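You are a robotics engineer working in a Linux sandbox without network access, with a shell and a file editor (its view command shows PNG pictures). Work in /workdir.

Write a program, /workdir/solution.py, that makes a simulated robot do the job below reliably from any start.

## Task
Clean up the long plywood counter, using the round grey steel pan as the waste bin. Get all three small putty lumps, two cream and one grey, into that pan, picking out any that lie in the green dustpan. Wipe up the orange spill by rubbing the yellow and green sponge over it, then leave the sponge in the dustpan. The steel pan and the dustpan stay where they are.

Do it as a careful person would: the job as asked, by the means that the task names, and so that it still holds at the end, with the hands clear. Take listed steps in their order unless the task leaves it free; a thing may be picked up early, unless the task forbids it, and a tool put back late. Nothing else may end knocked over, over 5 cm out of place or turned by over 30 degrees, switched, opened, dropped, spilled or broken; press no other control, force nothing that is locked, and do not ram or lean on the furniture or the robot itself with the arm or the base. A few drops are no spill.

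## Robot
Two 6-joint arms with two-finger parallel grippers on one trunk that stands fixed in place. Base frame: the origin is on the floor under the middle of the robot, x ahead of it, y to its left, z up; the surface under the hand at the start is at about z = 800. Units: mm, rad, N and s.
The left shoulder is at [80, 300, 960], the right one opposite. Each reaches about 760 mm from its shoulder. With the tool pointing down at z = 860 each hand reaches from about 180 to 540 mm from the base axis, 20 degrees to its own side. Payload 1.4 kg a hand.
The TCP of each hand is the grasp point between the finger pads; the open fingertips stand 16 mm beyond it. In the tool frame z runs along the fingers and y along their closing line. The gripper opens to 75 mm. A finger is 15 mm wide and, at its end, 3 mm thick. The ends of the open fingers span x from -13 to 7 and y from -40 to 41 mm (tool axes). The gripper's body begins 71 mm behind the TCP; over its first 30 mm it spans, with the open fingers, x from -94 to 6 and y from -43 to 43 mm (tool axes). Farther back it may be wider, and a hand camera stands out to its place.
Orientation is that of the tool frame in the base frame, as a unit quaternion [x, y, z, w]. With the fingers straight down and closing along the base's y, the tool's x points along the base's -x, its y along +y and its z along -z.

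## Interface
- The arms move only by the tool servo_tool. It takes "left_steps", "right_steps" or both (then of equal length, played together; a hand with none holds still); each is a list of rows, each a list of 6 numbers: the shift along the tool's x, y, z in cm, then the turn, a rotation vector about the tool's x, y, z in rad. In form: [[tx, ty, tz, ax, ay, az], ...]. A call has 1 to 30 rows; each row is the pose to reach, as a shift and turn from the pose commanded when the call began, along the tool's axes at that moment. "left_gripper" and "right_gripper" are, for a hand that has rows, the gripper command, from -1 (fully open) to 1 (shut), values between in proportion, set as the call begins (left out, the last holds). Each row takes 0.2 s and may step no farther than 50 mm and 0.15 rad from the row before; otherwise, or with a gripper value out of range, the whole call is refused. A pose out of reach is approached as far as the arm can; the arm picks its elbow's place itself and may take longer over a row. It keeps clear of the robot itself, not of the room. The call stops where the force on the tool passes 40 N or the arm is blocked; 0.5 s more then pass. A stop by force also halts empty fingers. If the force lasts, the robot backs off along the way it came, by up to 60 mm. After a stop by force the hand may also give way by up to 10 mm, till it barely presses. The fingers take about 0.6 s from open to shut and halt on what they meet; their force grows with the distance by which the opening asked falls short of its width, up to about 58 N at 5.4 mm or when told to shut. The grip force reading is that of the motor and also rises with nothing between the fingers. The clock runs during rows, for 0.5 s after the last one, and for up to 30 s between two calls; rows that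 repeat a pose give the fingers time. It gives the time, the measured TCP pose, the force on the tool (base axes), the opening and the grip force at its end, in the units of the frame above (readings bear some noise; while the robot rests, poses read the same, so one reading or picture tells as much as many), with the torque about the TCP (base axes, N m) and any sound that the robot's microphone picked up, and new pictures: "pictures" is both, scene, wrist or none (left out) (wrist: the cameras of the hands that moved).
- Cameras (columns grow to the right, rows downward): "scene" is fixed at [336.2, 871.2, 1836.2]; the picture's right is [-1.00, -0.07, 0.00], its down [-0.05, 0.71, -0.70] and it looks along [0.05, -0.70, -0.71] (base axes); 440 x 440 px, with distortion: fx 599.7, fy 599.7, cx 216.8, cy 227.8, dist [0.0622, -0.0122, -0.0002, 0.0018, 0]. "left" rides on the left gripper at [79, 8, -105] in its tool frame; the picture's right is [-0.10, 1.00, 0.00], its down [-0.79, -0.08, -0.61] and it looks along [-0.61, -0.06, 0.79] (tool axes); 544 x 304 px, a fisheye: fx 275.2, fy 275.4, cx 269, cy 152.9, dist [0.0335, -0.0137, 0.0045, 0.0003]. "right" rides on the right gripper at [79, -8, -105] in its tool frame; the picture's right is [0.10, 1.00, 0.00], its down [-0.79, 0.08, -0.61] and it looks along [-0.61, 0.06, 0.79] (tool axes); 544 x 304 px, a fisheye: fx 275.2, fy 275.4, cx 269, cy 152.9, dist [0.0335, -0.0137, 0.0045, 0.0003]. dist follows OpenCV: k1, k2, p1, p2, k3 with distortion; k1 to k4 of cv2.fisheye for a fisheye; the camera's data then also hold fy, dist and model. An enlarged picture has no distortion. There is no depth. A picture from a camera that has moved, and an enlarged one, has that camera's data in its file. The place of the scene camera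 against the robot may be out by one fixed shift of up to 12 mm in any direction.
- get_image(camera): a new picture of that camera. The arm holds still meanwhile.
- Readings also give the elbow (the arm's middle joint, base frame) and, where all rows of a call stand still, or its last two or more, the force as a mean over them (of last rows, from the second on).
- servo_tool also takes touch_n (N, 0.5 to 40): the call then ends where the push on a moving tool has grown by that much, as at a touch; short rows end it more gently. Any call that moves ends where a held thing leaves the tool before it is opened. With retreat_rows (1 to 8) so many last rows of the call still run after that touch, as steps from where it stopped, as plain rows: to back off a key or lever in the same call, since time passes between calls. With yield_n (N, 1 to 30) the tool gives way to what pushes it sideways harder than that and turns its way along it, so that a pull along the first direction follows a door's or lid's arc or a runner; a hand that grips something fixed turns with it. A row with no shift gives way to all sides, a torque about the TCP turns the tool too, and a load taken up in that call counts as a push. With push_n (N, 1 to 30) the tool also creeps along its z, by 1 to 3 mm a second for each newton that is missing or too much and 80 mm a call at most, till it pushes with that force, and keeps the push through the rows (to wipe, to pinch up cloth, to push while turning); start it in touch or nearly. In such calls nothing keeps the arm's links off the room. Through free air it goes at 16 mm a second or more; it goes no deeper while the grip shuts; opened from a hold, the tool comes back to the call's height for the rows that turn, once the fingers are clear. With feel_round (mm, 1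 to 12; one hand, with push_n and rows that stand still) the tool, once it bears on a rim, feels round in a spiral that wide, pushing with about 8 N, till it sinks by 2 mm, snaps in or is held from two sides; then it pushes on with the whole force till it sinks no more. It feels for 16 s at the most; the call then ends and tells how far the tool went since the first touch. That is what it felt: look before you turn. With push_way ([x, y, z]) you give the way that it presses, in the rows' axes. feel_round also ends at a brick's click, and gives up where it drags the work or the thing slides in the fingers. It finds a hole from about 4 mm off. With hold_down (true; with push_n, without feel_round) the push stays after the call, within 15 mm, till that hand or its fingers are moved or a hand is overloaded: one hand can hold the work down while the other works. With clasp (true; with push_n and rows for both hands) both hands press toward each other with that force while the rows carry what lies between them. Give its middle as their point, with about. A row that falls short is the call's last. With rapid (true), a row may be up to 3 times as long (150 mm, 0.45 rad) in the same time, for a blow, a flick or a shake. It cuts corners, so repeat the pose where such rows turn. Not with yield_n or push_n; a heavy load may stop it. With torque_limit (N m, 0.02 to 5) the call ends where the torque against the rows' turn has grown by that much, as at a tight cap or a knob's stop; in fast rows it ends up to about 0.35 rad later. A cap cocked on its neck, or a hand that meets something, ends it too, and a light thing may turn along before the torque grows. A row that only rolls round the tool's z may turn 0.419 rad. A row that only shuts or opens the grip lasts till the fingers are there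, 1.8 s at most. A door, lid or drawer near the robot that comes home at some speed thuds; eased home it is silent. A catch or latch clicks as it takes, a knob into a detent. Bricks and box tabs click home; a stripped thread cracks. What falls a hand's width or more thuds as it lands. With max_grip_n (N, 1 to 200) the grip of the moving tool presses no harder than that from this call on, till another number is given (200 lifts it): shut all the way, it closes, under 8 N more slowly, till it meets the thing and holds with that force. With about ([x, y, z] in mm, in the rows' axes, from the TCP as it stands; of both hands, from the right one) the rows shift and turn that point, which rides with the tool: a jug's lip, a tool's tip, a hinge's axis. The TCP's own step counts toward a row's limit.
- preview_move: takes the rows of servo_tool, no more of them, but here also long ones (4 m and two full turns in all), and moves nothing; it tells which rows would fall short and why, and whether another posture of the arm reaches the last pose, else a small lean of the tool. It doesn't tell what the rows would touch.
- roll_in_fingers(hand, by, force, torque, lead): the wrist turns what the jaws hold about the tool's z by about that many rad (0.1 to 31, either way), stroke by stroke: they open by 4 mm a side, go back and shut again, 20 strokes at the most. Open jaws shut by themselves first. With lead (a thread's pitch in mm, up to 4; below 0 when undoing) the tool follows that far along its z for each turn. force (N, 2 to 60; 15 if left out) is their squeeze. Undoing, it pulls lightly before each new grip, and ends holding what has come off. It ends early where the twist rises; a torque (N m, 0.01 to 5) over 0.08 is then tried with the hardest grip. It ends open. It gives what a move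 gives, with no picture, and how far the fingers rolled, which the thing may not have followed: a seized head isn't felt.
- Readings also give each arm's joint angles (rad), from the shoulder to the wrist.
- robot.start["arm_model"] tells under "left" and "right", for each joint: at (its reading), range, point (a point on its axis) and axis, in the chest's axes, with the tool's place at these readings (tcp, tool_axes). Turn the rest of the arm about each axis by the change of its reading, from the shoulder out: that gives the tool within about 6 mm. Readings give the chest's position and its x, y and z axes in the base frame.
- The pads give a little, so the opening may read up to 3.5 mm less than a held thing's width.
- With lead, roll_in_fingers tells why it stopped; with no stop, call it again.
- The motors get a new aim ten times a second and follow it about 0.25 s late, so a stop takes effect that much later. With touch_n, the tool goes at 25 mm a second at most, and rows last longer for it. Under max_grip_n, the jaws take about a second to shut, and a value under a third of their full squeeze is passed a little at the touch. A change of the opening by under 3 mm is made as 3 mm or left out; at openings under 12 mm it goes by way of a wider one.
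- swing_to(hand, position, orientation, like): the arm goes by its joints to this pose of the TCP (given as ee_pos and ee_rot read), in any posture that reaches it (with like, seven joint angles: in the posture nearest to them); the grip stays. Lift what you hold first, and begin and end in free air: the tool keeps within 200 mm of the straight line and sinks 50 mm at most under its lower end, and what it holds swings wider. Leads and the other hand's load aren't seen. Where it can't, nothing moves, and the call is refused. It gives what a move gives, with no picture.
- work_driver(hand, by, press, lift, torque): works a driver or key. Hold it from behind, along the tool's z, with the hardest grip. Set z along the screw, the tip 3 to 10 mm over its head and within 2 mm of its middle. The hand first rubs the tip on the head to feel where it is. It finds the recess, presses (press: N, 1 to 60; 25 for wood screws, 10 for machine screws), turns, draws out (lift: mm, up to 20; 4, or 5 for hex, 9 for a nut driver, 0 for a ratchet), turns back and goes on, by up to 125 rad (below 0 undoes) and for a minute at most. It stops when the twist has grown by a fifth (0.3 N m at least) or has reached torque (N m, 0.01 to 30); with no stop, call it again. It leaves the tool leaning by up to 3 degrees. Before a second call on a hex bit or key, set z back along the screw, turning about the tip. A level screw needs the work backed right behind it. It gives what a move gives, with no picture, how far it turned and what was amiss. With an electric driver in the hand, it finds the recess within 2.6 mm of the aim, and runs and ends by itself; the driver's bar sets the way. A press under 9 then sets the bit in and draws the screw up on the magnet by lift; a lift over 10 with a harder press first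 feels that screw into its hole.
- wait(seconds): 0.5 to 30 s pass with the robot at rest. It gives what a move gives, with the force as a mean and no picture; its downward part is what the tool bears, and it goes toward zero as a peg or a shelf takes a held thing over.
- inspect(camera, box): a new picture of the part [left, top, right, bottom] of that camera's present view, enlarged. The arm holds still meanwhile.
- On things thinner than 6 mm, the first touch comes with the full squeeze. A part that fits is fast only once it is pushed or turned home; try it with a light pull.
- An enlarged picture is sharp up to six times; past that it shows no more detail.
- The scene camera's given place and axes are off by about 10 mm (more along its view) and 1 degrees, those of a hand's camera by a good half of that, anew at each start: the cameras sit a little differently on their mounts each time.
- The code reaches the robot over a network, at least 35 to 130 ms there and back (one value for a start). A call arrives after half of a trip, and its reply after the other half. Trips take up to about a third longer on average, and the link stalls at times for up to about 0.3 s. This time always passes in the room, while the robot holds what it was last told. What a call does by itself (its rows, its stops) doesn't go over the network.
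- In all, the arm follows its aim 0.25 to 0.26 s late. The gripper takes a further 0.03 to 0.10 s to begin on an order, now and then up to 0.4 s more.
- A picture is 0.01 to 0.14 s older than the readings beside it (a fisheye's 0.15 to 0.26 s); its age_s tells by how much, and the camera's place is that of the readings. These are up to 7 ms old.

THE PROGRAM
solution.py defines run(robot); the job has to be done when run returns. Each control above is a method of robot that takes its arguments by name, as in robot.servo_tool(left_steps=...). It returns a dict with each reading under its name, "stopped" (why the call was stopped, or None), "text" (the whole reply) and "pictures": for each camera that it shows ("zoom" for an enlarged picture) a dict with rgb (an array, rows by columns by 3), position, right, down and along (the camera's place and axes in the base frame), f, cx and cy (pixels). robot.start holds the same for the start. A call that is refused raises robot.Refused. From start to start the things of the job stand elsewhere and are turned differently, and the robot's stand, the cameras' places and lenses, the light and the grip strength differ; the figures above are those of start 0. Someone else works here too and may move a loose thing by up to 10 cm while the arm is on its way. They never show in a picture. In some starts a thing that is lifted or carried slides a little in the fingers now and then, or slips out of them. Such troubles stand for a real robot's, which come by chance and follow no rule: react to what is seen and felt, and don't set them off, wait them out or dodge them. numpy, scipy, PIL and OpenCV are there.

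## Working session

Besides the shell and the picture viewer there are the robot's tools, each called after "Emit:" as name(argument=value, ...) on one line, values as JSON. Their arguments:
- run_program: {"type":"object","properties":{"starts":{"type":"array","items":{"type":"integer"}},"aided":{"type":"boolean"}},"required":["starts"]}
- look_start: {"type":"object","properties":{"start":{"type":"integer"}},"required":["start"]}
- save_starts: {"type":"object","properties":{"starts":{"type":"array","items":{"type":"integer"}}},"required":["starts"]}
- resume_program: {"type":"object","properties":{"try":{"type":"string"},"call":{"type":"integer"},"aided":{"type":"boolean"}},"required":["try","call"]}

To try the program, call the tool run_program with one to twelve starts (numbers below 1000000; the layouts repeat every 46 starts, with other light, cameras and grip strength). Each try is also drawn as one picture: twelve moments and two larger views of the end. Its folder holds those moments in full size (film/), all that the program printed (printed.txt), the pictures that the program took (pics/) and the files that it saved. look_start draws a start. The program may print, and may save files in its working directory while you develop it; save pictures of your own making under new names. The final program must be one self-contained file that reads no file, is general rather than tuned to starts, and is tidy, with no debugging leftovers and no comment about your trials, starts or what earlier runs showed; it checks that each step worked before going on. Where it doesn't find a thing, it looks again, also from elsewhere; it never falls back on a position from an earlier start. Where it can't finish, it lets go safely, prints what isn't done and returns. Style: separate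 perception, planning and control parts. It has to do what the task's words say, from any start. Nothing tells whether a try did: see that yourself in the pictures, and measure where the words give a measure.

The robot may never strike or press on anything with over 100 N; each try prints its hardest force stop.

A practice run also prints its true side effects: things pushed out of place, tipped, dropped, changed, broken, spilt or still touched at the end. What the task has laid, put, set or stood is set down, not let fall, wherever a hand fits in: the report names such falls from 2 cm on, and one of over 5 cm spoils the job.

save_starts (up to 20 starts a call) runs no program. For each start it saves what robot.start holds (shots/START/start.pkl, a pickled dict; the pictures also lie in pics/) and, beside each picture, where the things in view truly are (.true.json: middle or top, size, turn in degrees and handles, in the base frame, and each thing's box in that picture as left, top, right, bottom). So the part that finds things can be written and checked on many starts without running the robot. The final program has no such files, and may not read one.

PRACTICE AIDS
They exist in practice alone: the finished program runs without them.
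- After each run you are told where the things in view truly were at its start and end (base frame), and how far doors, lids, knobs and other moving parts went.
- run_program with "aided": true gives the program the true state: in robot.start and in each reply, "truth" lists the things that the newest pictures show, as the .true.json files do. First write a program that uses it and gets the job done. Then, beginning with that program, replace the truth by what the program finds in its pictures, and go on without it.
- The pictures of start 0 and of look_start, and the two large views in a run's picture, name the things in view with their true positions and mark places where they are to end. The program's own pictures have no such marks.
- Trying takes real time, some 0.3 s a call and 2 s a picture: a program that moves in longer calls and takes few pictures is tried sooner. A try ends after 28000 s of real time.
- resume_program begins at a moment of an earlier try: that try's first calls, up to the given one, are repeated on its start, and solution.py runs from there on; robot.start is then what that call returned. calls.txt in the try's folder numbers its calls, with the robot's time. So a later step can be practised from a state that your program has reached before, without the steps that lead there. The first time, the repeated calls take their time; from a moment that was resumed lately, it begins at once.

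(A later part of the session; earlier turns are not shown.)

Emit:
run_program(starts=[160,161,162,163,164], aided=true)

```text
start 160: the program ran to its end; ended at 1084 s after 494 calls; force stops 0; side effects: putty lump was dropped, not set down; putty lump was let fall 7 cm into its place; picture: runs/019_start160/film.png
truly, at the start (base frame, mm): putty lump middle [550.0, -320.0, 818.0], turned -90.0 degrees; drip pan middle [657.0, -62.0, 825.0], turned -108.0 degrees; putty lump middle [646.0, 191.0, 810.0], turned -15.0 degrees; putty lump middle [420.0, 278.0, 807.0], turned -171.0 degrees; sponge middle [426.0, -119.0, 816.0]; dustpan middle [512.0, -320.0, 832.0], turned 0.0 degrees; disc sander switch middle [476.0, 480.0, 871.0], slid to -0.0 (shut 0.0, open 12.0); disc sander middle [473.0, 486.0, 856.0], turned -58.0 degrees; masonry bit middle [770.0, 149.0, 805.0], turned -82.0 degrees
truly, at the end (base frame, mm): putty lump middle [677.0, -60.0, 818.0], turned -133.0 degrees; drip pan middle [657.0, -62.0, 825.0], turned -108.0 degrees; putty lump middle [640.0, -85.0, 814.0], turned -34.0 degrees; putty lump middle [643.0, -108.0, 814.0], turned -14.0 degrees; sponge middle [559.0, -271.0, 851.0]; dustpan middle [504.0, -320.0, 832.0], turned 3.0 degrees; disc sander switch middle [476.0, 480.0, 871.0], slid to -0.0 (shut 0.0, open 12.0); disc sander middle [473.0, 486.0, 856.0], turned -58.0 degrees; chalk line reel middle [423.0, 745.0, 813.0], turned -80.0 degrees
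truly, parts that move: disc sander switch slides from 0 (shut) to 12 (open) mm: -0 at the start, -0 to -0 on the way, -0 at the end
Setback: the left arm stopped: the held thing left the tool
Setback: the right arm stopped: the held thing left the tool
Setback: the right arm stopped: the held thing left the tool
Setback: there is no way to take the sponge
Setback: there is no way to take the sponge
Done.

start 161: the program ran to its end; ended at 1058 s after 487 calls; force stops 0; side effects: none; picture: runs/019_start161/film.png
truly, at the start (base frame, mm): putty lump middle [500.0, -270.0, 818.0], turned -90.0 degrees; drip pan middle [597.0, 56.0, 825.0], turned 0.0 degrees; putty lump middle [457.0, 180.0, 810.0], turned 166.0 degrees; putty lump middle [347.0, 232.0, 807.0], turned -165.0 degrees; sponge middle [382.0, -47.0, 816.0]; dustpan middle [462.0, -270.0, 832.0], turned 0.0 degrees; disc sander switch middle [426.0, 530.0, 871.0], slid to -0.0 (shut 0.0, open 12.0); disc sander middle [423.0, 536.0, 856.0], turned -58.0 degrees; masonry bit middle [720.0, 199.0, 805.0], turned -82.0 degrees
truly, at the end (base frame, mm): putty lump middle [618.0, 69.0, 830.0], turned -153.0 degrees; drip pan middle [597.0, 56.0, 825.0], turned 1.0 degrees; putty lump middle [575.0, 61.0, 814.0], turned 144.0 degrees; putty lump middle [615.0, 62.0, 811.0], turned 140.0 degrees; sponge middle [505.0, -274.0, 820.0]; dustpan middle [463.0, -270.0, 832.0], turned 0.0 degrees; disc sander switch middle [426.0, 530.0, 871.0], slid to -0.0 (shut 0.0, open 12.0); disc sander middle [423.0, 536.0, 856.0], turned -58.0 degrees
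truly, parts that move: disc sander switch slides from 0 (shut) to 12 (open) mm: -0 at the start, -0 to -0 on the way, -0 at the end
Setback: the grey lump does not show where it was
Setback: the right arm stopped: the held thing left the tool
Setback: the right arm stopped: the held thing left the tool
Setback: the right arm stopped: the held thing left the tool
Done.

start 162: the program ran to its end; ended at 627 s after 300 calls; force stops 0; side effects: putty lump was dropped, not set down; putty lump was let fall 7 cm into its place; picture: runs/019_start162/film.png
truly, at the start (base frame, mm): putty lump middle [500.0, -270.0, 818.0], turned -90.0 degrees; drip pan middle [599.0, 21.0, 825.0], turned 177.0 degrees; putty lump middle [575.0, 255.0, 810.0], turned 73.0 degrees; putty lump middle [526.0, 187.0, 807.0], turned 63.0 degrees; sponge middle [430.0, -75.0, 816.0]; dustpan middle [462.0, -270.0, 832.0], turned 0.0 degrees; disc sander switch middle [426.0, 530.0, 871.0], slid to -0.0 (shut 0.0, open 12.0); disc sander middle [423.0, 536.0, 856.0], turned -58.0 degrees; masonry bit middle [720.0, 199.0, 805.0], turned -82.0 degrees
truly, at the end (base frame, mm): putty lump middle [607.0, 26.0, 818.0], turned 33.0 degrees; drip pan middle [599.0, 19.0, 825.0], turned 177.0 degrees; putty lump middle [583.0, -15.0, 814.0], turned -82.0 degrees; putty lump middle [622.0, -6.0, 811.0], turned 174.0 degrees; sponge middle [501.0, -274.0, 820.0]; dustpan middle [462.0, -270.0, 832.0], turned 0.0 degrees; disc sander switch middle [426.0, 530.0, 871.0], slid to -0.0 (shut 0.0, open 12.0); disc sander middle [423.0, 536.0, 856.0], turned -58.0 degrees
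truly, parts that move: disc sander switch slides from 0 (shut) to 12 (open) mm: -0 at the start, -0 to -0 on the way, -0 at the end
Setback: the left arm stopped: the held thing left the tool
Done.

start 163: the program ran to its end; ended at 2206 s after 911 calls; force stops 0; side effects: none; picture: runs/019_start163/film.png
truly, at the start (base frame, mm): putty lump middle [550.0, -220.0, 818.0], turned -90.0 degrees; drip pan middle [671.0, 30.0, 825.0], turned 154.0 degrees; putty lump middle [433.0, 241.0, 810.0], turned -58.0 degrees; putty lump middle [469.0, 365.0, 807.0], turned -151.0 degrees; sponge middle [395.0, -11.0, 816.0]; dustpan middle [512.0, -220.0, 832.0], turned 0.0 degrees; disc sander switch middle [476.0, 580.0, 871.0], slid to -0.0 (shut 0.0, open 12.0); disc sander middle [473.0, 586.0, 856.0], turned -58.0 degrees; masonry bit middle [770.0, 249.0, 805.0], turned -82.0 degrees
truly, at the end (base frame, mm): putty lump middle [664.0, 19.0, 818.0], turned 16.0 degrees; drip pan middle [672.0, 30.0, 825.0], turned 154.0 degrees; putty lump middle [433.0, 241.0, 810.0], turned -58.0 degrees; putty lump middle [711.0, 43.0, 811.0], turned 52.0 degrees; sponge middle [558.0, -205.0, 820.0]; dustpan middle [514.0, -220.0, 832.0], turned 0.0 degrees; disc sander switch middle [476.0, 580.0, 871.0], slid to -0.0 (shut 0.0, open 12.0); disc sander middle [473.0, 586.0, 856.0], turned -58.0 degrees; socket box plug middle [230.0, -667.0, 1220.0], turned -180.0 degrees
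truly, parts that move: disc sander switch slides from 0 (shut) to 12 (open) mm: -0 at the start, -0 to -0 on the way, -0 at the end
Setback: the cream lump does not show where it was
Setback: the cream lump does not show where it was
Setback: the right arm stopped: the held thing left the tool
Setback: the right arm stopped: the held thing left the tool
Setback: the right arm stopped: the held thing left the tool
Not done: putty lumps into the pan

start 164: the program ran to its end; ended at 773 s after 367 calls; force stops 0; side effects: none; picture: runs/019_start164/film.png
truly, at the start (base frame, mm): putty lump middle [450.0, -320.0, 818.0], turned -90.0 degrees; drip pan middle [585.0, -100.0, 825.0], turned -17.0 degrees; putty lump middle [468.0, 230.0, 810.0], turned 134.0 degrees; putty lump middle [385.0, 204.0, 807.0], turned 168.0 degrees; sponge middle [319.0, -120.0, 816.0]; dustpan middle [412.0, -320.0, 832.0], turned 0.0 degrees; disc sander switch middle [376.0, 480.0, 871.0], slid to -0.0 (shut 0.0, open 12.0); disc sander middle [373.0, 486.0, 856.0], turned -58.0 degrees; masonry bit middle [670.0, 149.0, 805.0], turned -82.0 degrees
truly, at the end (base frame, mm): putty lump middle [578.0, -104.0, 818.0], turned 9.0 degrees; drip pan middle [585.0, -100.0, 825.0], turned -17.0 degrees; putty lump middle [629.0, -99.0, 814.0], turned 96.0 degrees; putty lump middle [574.0, -65.0, 811.0], turned 153.0 degrees; sponge middle [449.0, -340.0, 820.0]; dustpan middle [412.0, -320.0, 832.0], turned 0.0 degrees; disc sander switch middle [376.0, 480.0, 871.0], slid to -0.0 (shut 0.0, open 12.0); disc sander middle [373.0, 486.0, 856.0], turned -58.0 degrees; chalk line reel middle [323.0, 745.0, 813.0], turned -80.0 degrees
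truly, parts that move: disc sander switch slides from 0 (shut) to 12 (open) mm: -0 at the start, -0 to -0 on the way, -0 at the end
Setback: the right arm stopped: the held thing left the tool
Setback: the right arm stopped: the held thing left the tool
Setback: the right arm stopped: the held thing left the tool
Done.
```

```bash
cd /workdir; ls; ls runs | tail -30; wc -l src/*.py; cat dev/build.sh
```

```text
__pycache__
dev
pics
runs
shots
solution.py
src
start0
view
013_start3
013_start32
013_start34
014_start1
014_start15
014_start19
014_start2
014_start22
014_start39
014_start7
014_start9
015_start101
015_start102
016_start104
016_start105
016_start121
016_start126
016_start135
016_start97
017_start104
018_start150
018_start151
018_start152
018_start153
018_start154
019_start160
019_start161
019_start162
019_start163
019_start164
  242 src/a_geometry.py
  295 src/b_vision.py
  326 src/c_scene.py
  259 src/d_plan.py
  140 src/e_control.py
  289 src/f_job.py
 1551 total
#!/bin/bash
cd /workdir
case $1 in
 truth) cat src/*.py dev/truthscene.py dev/logtail.py > solution.py;;
 log) cat src/*.py dev/logtail.py > solution.py;;
 moved) (cat src/*.py dev/logtail.py; echo "P_MOVE,P_SLIP=$2,$3"; cat dev/inject.py) > solution.py;;
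 final) cat src/*.py > solution.py;;
esac
python3 -m py_compile solution.py && wc -l solution.py
```

```bash
cd /workdir; cat src/c_scene.py
```

```text
# =====================================================================================
# Perception: the things on the counter
# =====================================================================================

MAP, MAP_CELL = GRID[::2, ::2], 2 * CELL
LOOKS = {"dustpan": ["green or black"], "pan": ["steel"], "sponge": ["yellow", "scourer or yellow"],
         "cream lump": ["cream"], "grey lump": ["grey", "dull"]}
TRACE = 0.25
NOTHING = np.zeros((0, 3))


def cell_of(point):
    return tuple(np.clip(np.round((point - MAP[0, 0])[:2] / MAP_CELL).astype(int), 0, np.subtract(MAP.shape[:2], 1)))


def apart(a, b):
    return np.linalg.norm((a.pose.p - b.pose.p)[:2])


def has_moved(before, now):
    """Whether a plan made for the thing as it lay before no longer fits it."""
    return apart(before, now) > 12 or abs(np.sin(now.yaw - before.yaw)) * now.size[0] > 14


def distance_to(points, enough):
    """For each cell of the map, how far the nearest of the points is from it, seen from above."""
    return cKDTree(points[:, :2]).query(MAP[..., :2], distance_upper_bound=enough)[0]


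def ramp(values, zero, one):
    return np.clip((values - zero) / (one - zero), 0, 1)


def tint(view, name):
    """Per pixel, how much it has the named look: about 1 where it does and 0 on bare wood."""
    light, warm, green = view.light, view.warm, view.green
    leafy, plain = ramp(green, 0.08, 0.2), ramp(abs(green), 0.16, 0.08)
    black = ramp(light, -0.4, -0.7) * ramp(warm, 0, -0.08)
    putty = shrink(plain > 0.5, 2) * ramp(light, -0.85, -0.6)
    recipes = {
        "green or black": lambda: np.maximum(leafy * ramp(warm, 0.15, 0), black),
        "scourer or yellow": lambda: leafy * np.maximum(ramp(warm, -0.35, -0.42), ramp(warm, -0.15, 0)),
        "yellow": lambda: ramp(green, 0.08, 0.16) * ramp(warm, 0, 0.2),
        "steel": lambda: plain * np.clip(-warm / 0.2, -0.5, 1.3) * ramp(light, -1.2, -0.8),
        "cream": lambda: plain * np.clip(-warm / 0.18, 0, 1.1) * ramp(light, -0.35, 0.25),
        "grey": lambda: putty * np.clip(-warm / 0.12, -0.5, 1.2) * ramp(light, 0.25, -0.1),
        "dull": lambda: putty * np.clip((0.3 * (masked_blur(light, view.wood, 20) - light) - warm) / 0.14, -0.7, 1.6),
        "orange": lambda: plain * ramp(light, -0.6, -0.3) * np.clip(warm / 0.4, -0.3, 1.2),
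        "black": lambda: black,
        "not wood": lambda: np.max([ramp(warm, -0.13, -0.2), ramp(green, -0.025, -0.055), leafy, black], 0),
    }
    return recipes[name]().astype(np.float32)


def outline(view, pose, solids):
    to_camera = view.camera.inverse() @ pose
    return view.lens.silhouette([to_camera.apply(solid) for solid in solids])


def faces(view, thing):
    """The masks of the thing's body and, if it has one, of its top."""
    whole = outline(view, thing.pose, thing.solids)
    if not thing.cap:
        return [whole]
    cap = outline(view, thing.pose, thing.cap)
    return [whole & ~cap, cap]


def covered(view, things, margin):
    """Mask of the pixels that the things cover, with a margin in mm."""
    mask = np.zeros(view.lens.shape, bool)
    for thing in things:
        mask |= grow(outline(view, thing.pose, thing.solids), int(margin / view.footprint(thing.middle)) + 1)
    return mask


def laid_out(views, images, usable, z):
    """The images' mean over the views on the map's cells at this height, and its weight."""
    points = MAP + (UP * (z - TABLE_Z)).astype(np.float32)
    summed, total = np.zeros((2,) + MAP.shape[:2], np.float32)
    for view, image, mask in zip(views, images, usable):
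        values, seen = view.sample(points, image, mask)
        weight = (seen > 0.99) * np.minimum(1, (1.5 / view.footprint(points)) ** 2)
        summed, total = summed + values * weight, total + weight
    return summed / (total + 1e-6), total


class Finder:
    """Finds things of one kind in some views, by fitting their outlines to their tint."""

    def __init__(self, kind, views, counter, others):
        self.views = views
        self.usable = [view.open & (kind == "sponge" or counter.holds(view.ground(), 2)) & ~covered(view, others, 7)
                       for view in views]
        self.tints = [np.dstack([tint(view, name) for name in LOOKS[kind]]) for view in views]

    def search(self, thing, where, count, resize=False, hints=()):
        """The likeliest places of the thing among the map's cells `where`, as (contrast, thing), best first."""
        centre = Pose(np.median(thing.solids[0], 0) * [1, 1, 0], np.eye(3))
        turns = np.radians({"pan": [0], "dustpan": (0, 180)}.get(thing.kind, (0, 90)))
        seeds = [seed @ centre @ lying(0, 0, angle, 0) @ centre.inverse() for seed in self._seeds(thing, where)[:count] for angle in turns]
        fits = [self.fit(thing.at(seed), resize) for seed in seeds + list(hints)]
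        found = []
        for contrast, fit in sorted([(self.contrast(fit), fit) for fit in fits], key=lambda entry: -entry[0]):
            if where[cell_of(fit.pose.p)] and all(apart(fit, other) > 0.8 * other.size[0] for _, other in found):
                found.append((contrast, fit))
        return found

    def _seeds(self, thing, where):
        """The poses at which the thing's footprint stands out on the map, best first."""
        mean, weight = laid_out(self.views, [image.mean(-1) for image in self.tints], self.usable, TABLE_Z + 0.6 * thing.size[2])
        weight = np.minimum(weight, 0.5)
        half = int(np.linalg.norm(thing.shell[:, :2], axis=1).max() / MAP_CELL) + 6
        yaws = np.radians({"pan": [0], "dustpan": range(0, 360, 10)}.get(thing.kind, range(0, 180, 30)))

        def average(mask):
            kernel = mask.astype(np.float32) / mask.sum()
            summed, total = (cv2.filter2D(image, -1, kernel, borderType=cv2.BORDER_CONSTANT) for image in (mean * weight, weight))
            return summed / (total + 0.03)

        responses = []
        for yaw in yaws:
            inside = np.zeros((2 * half + 1,) * 2, np.uint8)
            for solid in thing.solids:
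                cells = (solid @ turn(UP * yaw).T)[:, 1::-1] / MAP_CELL + half
                cv2.fillConvexPoly(inside, cv2.convexHull(np.round(cells).astype(np.int32)), 1)
            responses.append(average(inside) - average(grow(inside, 4) & ~grow(inside, 1)))
        response, best = np.where(where, np.max(responses, 0), -1), np.argmax(responses, 0)
        peaks = np.argwhere((response == ndimage.maximum_filter(response, half)) & (response > 0.03))
        return [lying(*MAP[cell][:2], yaws[best[cell]], thing.pose.p[2]) for cell in sorted(map(tuple, peaks), key=lambda cell: -response[cell])]

    def _sights(self, thing):
        """For each view that shows the thing: its index, a weight, the tints on each of its faces and those round it."""
        for i, (view, image, usable) in enumerate(zip(self.views, self.tints, self.usable)):
            size, masks = view.footprint(thing.middle), faces(view, thing)
            whole = np.any(masks, 0)
            around = grow(whole, int(np.clip(12 / size, 4, 14))) & ~grow(whole, 1) & usable
            area = (whole & usable).sum()
            if min(area, around.sum()) > 20:
                weight = min(1, 1.5 / size) ** 2 * min(1, 1.5 * area * size ** 2 / thing.size[:2].prod())
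                yield i, weight, [image[mask & usable] for mask in masks], image[around]

    def contrast(self, thing):
        """How well the thing stands out all round where it is put: about 1 at best, 0 where it is not or does not show."""
        summed, total = 0.0, 0.1
        for _, weight, parts, around in self._sights(thing):
            on = max(part.mean() for part in parts if len(part) > 10)
            summed, total = summed + weight * (on - np.percentile(around.mean(1), 65)), total + weight
        return summed / total

    def fit(self, thing, resize=False):
        """The thing shifted, turned and perhaps resized so that its outline parts the tints best."""
        for step in (8.0, 4.0, 2.0):
            layers = []
            for i, weight, parts, around in self._sights(thing):
                view, off = self.views[i], around.mean(0)
                scale = self.usable[i] * np.float32(weight * view.footprint(thing.middle) ** 2 / thing.size[:2].prod())
                lifts = [np.maximum(part.mean(0) - off, 0.1) if len(part) else 0 * off for part in parts]
                layers.append((view, [(self.tints[i] - off - lift / 2) @ lift * scale for lift in lifts]))

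            def varied(x, y, yaw, growth, start=thing):
                model = lump_model(start.kind, np.clip(start.size[0] + growth, 40, 80)) if resize else start
                return model.at(lying(*(start.pose.p[:2] + [x, y]), start.yaw + yaw, start.pose.p[2]))

            def misfit(change, layers=layers):
                trial = varied(*change)
                return 5e-5 * np.hypot(*change[:2]) - sum(gain[mask].sum() for view, gains in layers
                                                          for gain, mask in zip(gains, faces(view, trial)))

            swing = 0 if thing.kind == "pan" else min(0.4, 2 * step / thing.size[0])
            thing = varied(*descend(misfit, np.zeros(4), (step, step, swing, step * resize), 2)[1])
        return thing


def find_clutter(views, counter, known):
    """Points that fill whatever else is on the counter: the places where no view shows bare wood, and thin black things."""
    ground = MAP[::2, ::2]
    voxels = ground[:, :, None] + (np.arange(MAP_CELL, 150, 2 * MAP_CELL)[:, None] * UP).astype(np.float32)
    flat = voxels.reshape(len(voxels), -1, 3)
    usable = [view.open & ~covered(view, known, 14) for view in views]
    full, empty = np.zeros((2,) + voxels.shape[:3], np.float32)
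    for view, mask in zip(views, usable):
        backdrop = ~counter.holds(view.ground()) & (view.light > -0.25) & (view.warm < 0)
        foreign, seen = (values.reshape(full.shape) for values in view.sample(flat, blur(tint(view, "not wood") * ~backdrop, 1.0), mask))
        weight = (seen > 0.99) * np.minimum(1, 3.0 / view.footprint(ground))[..., None]
        full, empty = full + weight * (foreign > 0.4), empty + weight * (foreign <= 0.4)
    taken = (full > 1.5) & (empty < 0.3 * full)
    black, _ = laid_out(views, [tint(view, "black") for view in views], usable, TABLE_Z + MAP_CELL)
    taken[..., 0] |= grow(black > 0.4, 1)[::2, ::2]
    labels, _ = ndimage.label(taken & counter.holds(voxels, 6), np.ones((3, 3, 3)))
    parts = [voxels[box][labels[box] == i + 1] for i, box in enumerate(ndimage.find_objects(labels)) if box[2].start == 0]
    return np.vstack([NOTHING] + [part for part in parts if np.ptp(part[:, :2], axis=0).max() > 95])


def find_spill(views, counter, known, earlier):
    """The map's cells that are stained orange: the largest patch or, where a spill was seen earlier, any trace of that."""
    usable = [view.open & ~covered(view, known, 10) for view in views]
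    mean, weight = laid_out(views, [tint(view, "orange") for view in views], usable, TABLE_Z)
    seen = (weight > 0.1) & counter.holds(MAP, 6)
    stain = masked_blur(mean, seen, 1.0)
    if len(earlier):
        distance = distance_to(earlier, 70)
        around = seen & (distance < 70)
        excess = stain - (np.percentile(stain[around], 40) if around.any() else 0)
        stained = around & (excess > np.where(distance < 20, TRACE, 0.5))
    else:
        labels, _ = ndimage.label(seen & (stain > 0.5))
        stained = labels == 1 + np.bincount(labels.ravel(), minlength=2)[1:].argmax()
    return MAP[stained] if stained.sum() >= 5 else NOTHING


class Scene:
    """What is known of the things on the counter.  `lumps` are those not in the pan yet, `binned` those put there."""

    LUMPS = {"cream lump": (2, 58.0), "grey lump": (1, 36.0)}
    LIKELY = {"dustpan": 0.45, "pan": 0.45, "sponge": 0.33, "cream lump": 0.25, "grey lump": 0.12}
    SURE = {"cream lump": 0.4, "grey lump": 0.5}

    def __init__(self, counter):
        self.counter = counter
        self.area = self.free = counter.holds(MAP, 10) & (MAP[..., 0] < counter.back - 30) & (abs(MAP[..., 1]) < 500)
        self.pan = self.dustpan = self.sponge = None
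        self.lumps, self.binned, self.missed = [], [], []
        self.spill = self.first_spill = self.clutter = NOTHING

    @property
    def things(self):
        return [thing for thing in [self.pan, self.dustpan, self.sponge] + self.lumps + self.binned if thing]

    def lumps_out(self, kind):
        return self.LUMPS[kind][0] - sum(lump.kind == kind for lump in self.binned)

    def unseen(self):
        """The names of the things of the job whose place is not known."""
        known = {"pan": self.pan, "dustpan": self.dustpan, "sponge": self.sponge, "spill": len(self.first_spill)}
        known.update({kind: sum(lump.kind == kind for lump in self.lumps) >= self.lumps_out(kind) for kind in self.LUMPS})
        return [name for name, thing in known.items() if not thing]

    def lumps_binned(self):
        return not self.lumps and all(self.lumps_out(kind) <= 0 for kind in self.LUMPS)

    def spill_gone(self):
        return len(self.first_spill) > 0 and len(self.spill) == 0

    def sponge_stowed(self):
        return bool(self.sponge and self.dustpan and in_dustpan(self.dustpan, self.sponge.pose.p, 35))

    def misses_at(self, thing):
        return sum(apart(thing, other) < 20 for other in self.missed)

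    def take(self, thing):
        self.lumps = [lump for lump in self.lumps if lump is not thing]
        if thing is self.sponge:
            self.sponge = None

    def lay(self, thing):
        """Note a thing that has left the fingers."""
        if thing.kind == "sponge":
            self.sponge = thing
        elif self.pan and in_pan(self.pan, thing.middle, 15):
            self.binned.append(thing)

    def update(self, views):
        """Find everything afresh."""
        self.dustpan = self._find(views, [DUSTPAN], self.dustpan, [])
        self.pan = self._find(views, [PAN], self.pan, [self.dustpan])
        self.sponge = self._find(views, [SPONGE, SPONGE_ON_EDGE], self.sponge, [])
        known = [thing for thing in (self.dustpan, self.pan, self.sponge) if thing]
        self.update_spill(views)
        self.clutter = find_clutter(views, self.counter, known)
        walls = np.vstack([self.clutter] + [thing.points for thing in known])
        self.free = self.area & (distance_to(walls[walls[:, 2] < TABLE_Z + 60], 20) > 12)
        self.lumps = []
        if self.pan:
            self.free &= ~in_pan(self.pan, MAP)
            for kind in self.LUMPS:
                self._find_lumps(views, kind)

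    def update_spill(self, views):
        known = [thing for thing in (self.dustpan, self.pan, self.sponge) if thing]
        self.spill = find_spill(views, self.counter, known, self.first_spill)
        if len(self.first_spill) == 0:
            self.first_spill = self.spill

    def find_again(self, thing, view):
        """The thing as this view shows it: where it was, unless it shows much better nearby; None if it does not show."""
        finder = self._finder([view], thing, [self.pan, self.sponge] + self.lumps)
        seen = finder.fit(thing)
        contrast = finder.contrast(seen)
        if contrast < 0.7:
            near = (self.free if thing.kind in self.LUMPS else self.area) & (distance_to(thing.pose.p[None], 130) < 130)
            better = [(other, found) for other, found in self._ranked(finder.search(thing, near, 2)) if other > max(contrast + 0.2, 0.4)]
            contrast, seen = better[0] if better else (contrast, seen)
        return self._on_floor(seen) if contrast > self.LIKELY[thing.kind] else None

    def _ranked(self, found):
        """Finds of a lump count for less at places where a try has missed."""
        return sorted([(contrast * 0.55 ** (self.misses_at(thing) * (thing.kind in self.LUMPS)), thing) for contrast, thing in found],
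                      key=lambda entry: -entry[0])

    def _finder(self, views, thing, others):
        return Finder(thing.kind, views, self.counter, [other for other in others if other and other is not thing])

    def _on_floor(self, thing):
        inside = thing.kind not in ("pan", "dustpan") and self.dustpan and in_dustpan(self.dustpan, thing.pose.p)
        return thing.at(lying(*thing.pose.p[:2], thing.yaw, DUSTPAN_FLOOR if inside else TABLE_Z))

    def _find(self, views, models, before, others):
        """The one thing of a kind, in whichever of its ways of lying it shows best."""
        finder, found = self._finder(views, models[0], others), []
        hints = [lying(*before.pose.p[:2], before.yaw)] if before else []
        for model in models:
            found += finder.search(model, self.area & self.counter.holds(MAP, model.size[1] / 4), 3, hints=hints)
        contrast, thing = max(found, key=lambda entry: entry[0], default=(0, None))
        return self._on_floor(thing) if contrast > self.LIKELY[models[0].kind] else None

    def _find_lumps(self, views, kind):
        """As many lumps as are still out, and any other that shows plainly."""
        count, length = self.LUMPS[kind]
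        model = lump_model(kind, length)
        found = self._finder(views, model, [self.pan, self.sponge] + self.lumps).search(model, self.free, 8, count > 1)
        for rank, (contrast, lump) in enumerate(self._ranked(found)[:count]):
            if contrast > (self.LIKELY[kind] if rank < self.lumps_out(kind) else self.SURE[kind]):
                self.lumps.append(self._on_floor(lump))
```

```bash
cd /workdir; cat src/f_job.py
```

```text
# =====================================================================================
# The job
# =====================================================================================

# Where the left hand looks from, as (x, y, z, yaw, pitch); the right hand's places are their mirror images.
VIEWPOINTS = np.array([(270, 330, 1000, 0, -4), (460, 360, 990, 0, 14), (460, 260, 990, -65, 5),
                       (460, 120, 990, -15, 18), (390, 150, 1000, 55, 0), (270, 130, 1000, 0, -4)])
OTHER_VIEWPOINTS = VIEWPOINTS + [45, -70, -15, 12, 6]
REST = (270, 380, 1000, 0, 0)
GRIP_FORCE = {"sponge": 16.0, "cream lump": 22.0, "grey lump": 22.0}
RUB_DEPTHS = (11.0, 16.0, 20.0)


def station(side, x, y, z, yaw, pitch):
    return Pose([x, y * SIDES[side], z], attitude(np.radians(yaw) * SIDES[side], np.radians(pitch)))


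class Job:
    def __init__(self, robot):
        self.robot = robot
        self.hands = [Hand(robot, side) for side in SIDES]
        self.scene = None

    # ---- moving and looking

    def planner(self, hand, moving=None):
        return Planner(hand.side, hand.error, self.scene, moving)

    def go(self, hand, goal, gap=None):
        """Travel to the goal, over whatever is in the way."""
        hand.retake_aim()
        error = hand.misreading.at(goal)
        hand.travel(self.planner(hand).route(hand.aim, goal, error, hand.body(gap or 0)), error, gap)
        self.check_hold(hand)

    def rest(self, hand):
        goal = station(hand.side, *REST)
        if np.linalg.norm(hand.aim.p - goal.p) > 40:
            self.go(hand, goal)

    def look(self, hand):
        view = hand.view(hand.picture())
        if self.scene and self.scene.counter.locate(view) >= Counter.GOOD_MATCH:
            hand.error = view.error.copy()
            hand.misreading.add(view)
        return view

    def tour(self, viewpoints):
        views = []
        for hand in self.hands:
            for viewpoint in viewpoints:
                self.go(hand, station(hand.side, *viewpoint), gap=LOOKING_GAP)
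                views.append(self.look(hand))
            self.rest(hand)
        return views

    def get_bearings(self):
        """Calibrate the cameras and map the counter; gives the views taken for that."""
        views = []
        for hand in self.hands:
            hand.follow([hand.pose.shifted(UP * 100)], step=30)
            picture = hand.picture()
            pictures = [self.robot.start["pictures"][hand.side], picture]
            hand.mount = calibrate_mount(hand.lens, hand.given_mount, pictures) or hand.mount
            views.append(hand.view(picture))
        views += self.tour(VIEWPOINTS)
        self.scene = Scene(Counter(views))
        for hand in self.hands:
            for view in views:
                if view.side == hand.side:
                    hand.misreading.add(view)
            hand.error = hand.misreading.at(hand.read)
        return views

    def survey(self, views):
        """Find all things in the views; where one does not show, look again from elsewhere."""
        self.scene.update(views)
        if self.scene.unseen():
            self.scene.update(views + self.tour(OTHER_VIEWPOINTS))

    def lookouts(self, hand, near, points):
        return self.planner(hand).lookouts(near, points, hand.eye, hand.body())

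    def refind(self, hand, thing):
        """Look at the thing again and note where it is now; tells whether it shows."""
        seen = self.scene.find_again(thing, self.look(hand))
        if seen:
            thing.pose = seen.pose
        return seen is not None

    # ---- taking and letting go

    def check_hold(self, hand):
        if hand.held and hand.gap < 3:
            lost, hand.held = hand.load, None
            self.scene.lay(lost)
            raise Trouble(f"the {lost.kind} is no longer in the fingers")

    def hand_for(self, thing, cost_of):
        """The hand that has it easier, with the other one out of its way."""
        chosen = min(self.hands, key=lambda hand: cost_of(self.planner(hand, thing)))
        for hand in self.hands:
            if hand is not chosen:
                self.rest(hand)
        return chosen

    def line_up(self, hand, thing, plan):
        """Bring the open fingers just over the thing, following it if it has moved; gives the grasp."""
        for _ in range(5):
            planned = thing.at(thing.pose)
            _, grasp = plan(self.planner(hand, thing))
            if grasp is None:
                raise Trouble(f"there is no way to take the {thing.kind}")
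            self.go(hand, grasp.pose.shifted(UP * HOVER), gap=grasp.opening)
            tolerance = min(3.0, (grasp.opening - thing.size[1]) / 9)
            for looks in range(5):
                if not self.refind(hand, thing):
                    raise Trouble(f"the {thing.kind} does not show where it was")
                if has_moved(planned, thing):
                    break
                goal = grasp.pose.shifted(thing.pose.p - planned.pose.p)
                over = goal.shifted(UP * (thing.size[2] + 7 - TIP_HEIGHT[thing.kind]))
                if looks == 4 or (looks and abs((over.p - hand.pose.p) @ over.R[:, 1]) < tolerance):
                    return replace(grasp, pose=goal)
                hand.settle(over, tolerance)
        raise Trouble(f"the {thing.kind} does not stay in one place")

    def pick(self, hand, thing, plan):
        try:
            grasp = self.line_up(hand, thing, plan)
            if hand.lower(grasp.pose, 17.0) > 0.6 * thing.size[2]:
                raise Trouble(f"the fingers did not get down beside the {thing.kind}")
            hand.squeeze(GRIP_FORCE[thing.kind])
            if hand.gap < 0.3 * thing.size[1]:
                hand.open(grasp.opening)
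                raise Trouble(f"the fingers missed the {thing.kind}")
        except Trouble:
            self.scene.missed.append(thing)
            raise
        self.scene.take(thing)
        hand.held = thing.at(hand.pose.inverse() @ thing.pose)
        hand.follow([grasp.pose.shifted(UP * 40)], step=15)
        self.check_hold(hand)

    def set_down(self, hand, release):
        for share in (0.9, 0.5):
            hand.settle(release.raised(share), 2.5, 3)
        if hand.lower(release.pose, 12.0) > 30:
            raise Trouble(f"something is in the way under the {hand.held.kind}")
        self.check_hold(hand)
        self.scene.lay(hand.load)
        hand.open(release.opening)
        hand.follow([release.raised(0.3).shifted(UP * 8), release.raised(1.3)], step=15)

    def put(self, hand, container, plan):
        """Look for the container from close by, then set the held thing down in it."""
        def release():
            _, choice = plan(self.planner(hand))
            if choice is None:
                raise Trouble(f"there is no way into the {container.kind}")
            return choice

        for _ in range(3):
            planned = container.at(container.pose)
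            for lookout in self.lookouts(hand, release().raised(1.2), container.points)[:3]:
                self.go(hand, lookout)
                if self.refind(hand, container):
                    break
            else:
                raise Trouble(f"the {container.kind} does not show where it was")
            if not has_moved(planned, container):
                break
        chosen = release()
        self.go(hand, chosen.raised(1.15))
        self.look(hand)
        self.set_down(hand, chosen)

    def set_aside(self, hand):
        _, release = self.planner(hand).counter_release(hand.held, hand.gap)
        if release is None:
            raise Trouble(f"there is no bare place for the {hand.held.kind}")
        self.go(hand, release.raised(1.15))
        self.look(hand)
        self.set_down(hand, release)

    def clear_hands(self):
        """Lift the hands, lay what they hold on a bare place and bring them to rest."""
        for hand in self.hands:
            if hand.pose.p[2] < TABLE_Z + 100:
                hand.follow([hand.pose.shifted(UP * 55)], step=15)
            with suppress(Trouble):
                self.check_hold(hand)
            if hand.held:
                self.set_aside(hand)
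            self.rest(hand)

    def let_go(self):
        """As a last resort, set down right where they are whatever the hands still hold."""
        for hand in self.hands:
            if hand.held:
                with suppress(Trouble):
                    hand.lower(hand.pose.shifted(UP * (TABLE_Z - hand.load.points[:, 2].min())), 12.0)
                with suppress(Trouble):
                    hand.open(hand.gap + 30)
                    hand.follow([hand.pose.shifted(UP * 80)], step=15)

    # ---- the steps

    def bin_lumps(self):
        scene = self.scene
        for lump in sorted(scene.lumps, key=lambda lump: (scene.misses_at(lump), lump.size[0])):
            hand = self.hand_for(lump, lambda planner: planner.binning_cost(lump))
            self.pick(hand, lump, lambda planner: planner.lump_grasp(lump))
            self.put(hand, scene.pan, lambda planner: planner.pan_release(hand.held, hand.gap))

    def rub(self, hand, depth):
        """Rub the sponge to and fro over the spill, then look at what is left of it."""
        _, lanes = self.planner(hand).strokes(hand.held)
        if lanes is None:
            raise Trouble("there is no way to the spill")
        self.go(hand, lanes[0][0].shifted(UP * 30))
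        self.look(hand)
        for ends in lanes:
            start, end = (pose.shifted(-UP * depth) for pose in ends)
            hand.follow([start], step=12)
            for _ in range(2):
                hand.follow([end, start, end, start], step=25)
                self.check_hold(hand)
        hand.follow([ends[0].shifted(UP * 40)], step=15)
        views, spill = [], self.scene.first_spill
        for lookout in self.lookouts(hand, Pose(spill.mean(0) + UP * 70, hand.pose.R), spill)[:2]:
            self.go(hand, lookout)
            views.append(self.look(hand))
        self.scene.update_spill(views)

    def use_sponge(self, to_wipe):
        scene, sponge = self.scene, self.scene.sponge
        if not (sponge and scene.dustpan) or (to_wipe and len(scene.spill) == 0):
            return
        hand = self.hand_for(sponge, lambda planner: planner.sponge_grasp(sponge, to_wipe)[0])
        self.pick(hand, sponge, lambda planner: planner.sponge_grasp(sponge, to_wipe))
        for depth in RUB_DEPTHS:
            if to_wipe and len(scene.spill):
                self.rub(hand, depth)
        self.put(hand, scene.dustpan, lambda planner: planner.dustpan_release(hand.held))

    def undone(self):
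        """The steps that the last survey shows to be open, in the task's order."""
        scene = self.scene
        done = {"putty lumps into the pan": scene.lumps_binned(), "wiping up the spill": scene.spill_gone(),
                "sponge into the dustpan": scene.sponge_stowed()}
        return [name for name in STEPS if not done[name]]

    def take_stock(self):
        self.clear_hands()
        self.survey(self.tour(VIEWPOINTS))

    def attempt(self, step):
        try:
            step(self)
        except Trouble as trouble:
            print("Setback:", trouble)
            return False
        return True

    def do(self):
        """Work at the first open step and look at the result, till nothing is open or the tries are used up."""
        self.survey(self.get_bearings())
        tries = {name: count for name, (_, count) in STEPS.items()}
        while name := next((name for name in self.undone() if tries[name]), None):
            tries[name] -= 1
            self.attempt(STEPS[name][0])
            if not any(self.attempt(Job.take_stock) for _ in range(4)):
                return


STEPS = {"putty lumps into the pan": (Job.bin_lumps, 8),
         "wiping up the spill": (lambda job: job.use_sponge(True), 5),
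         "sponge into the dustpan": (lambda job: job.use_sponge(False), 4)}


def run(robot):
    job = Job(robot)
    job.attempt(Job.do)
    job.let_go()
    undone = job.undone() if job.scene else list(STEPS)
    print("Not done: " + "; ".join(undone) if undone else "Done.")
```

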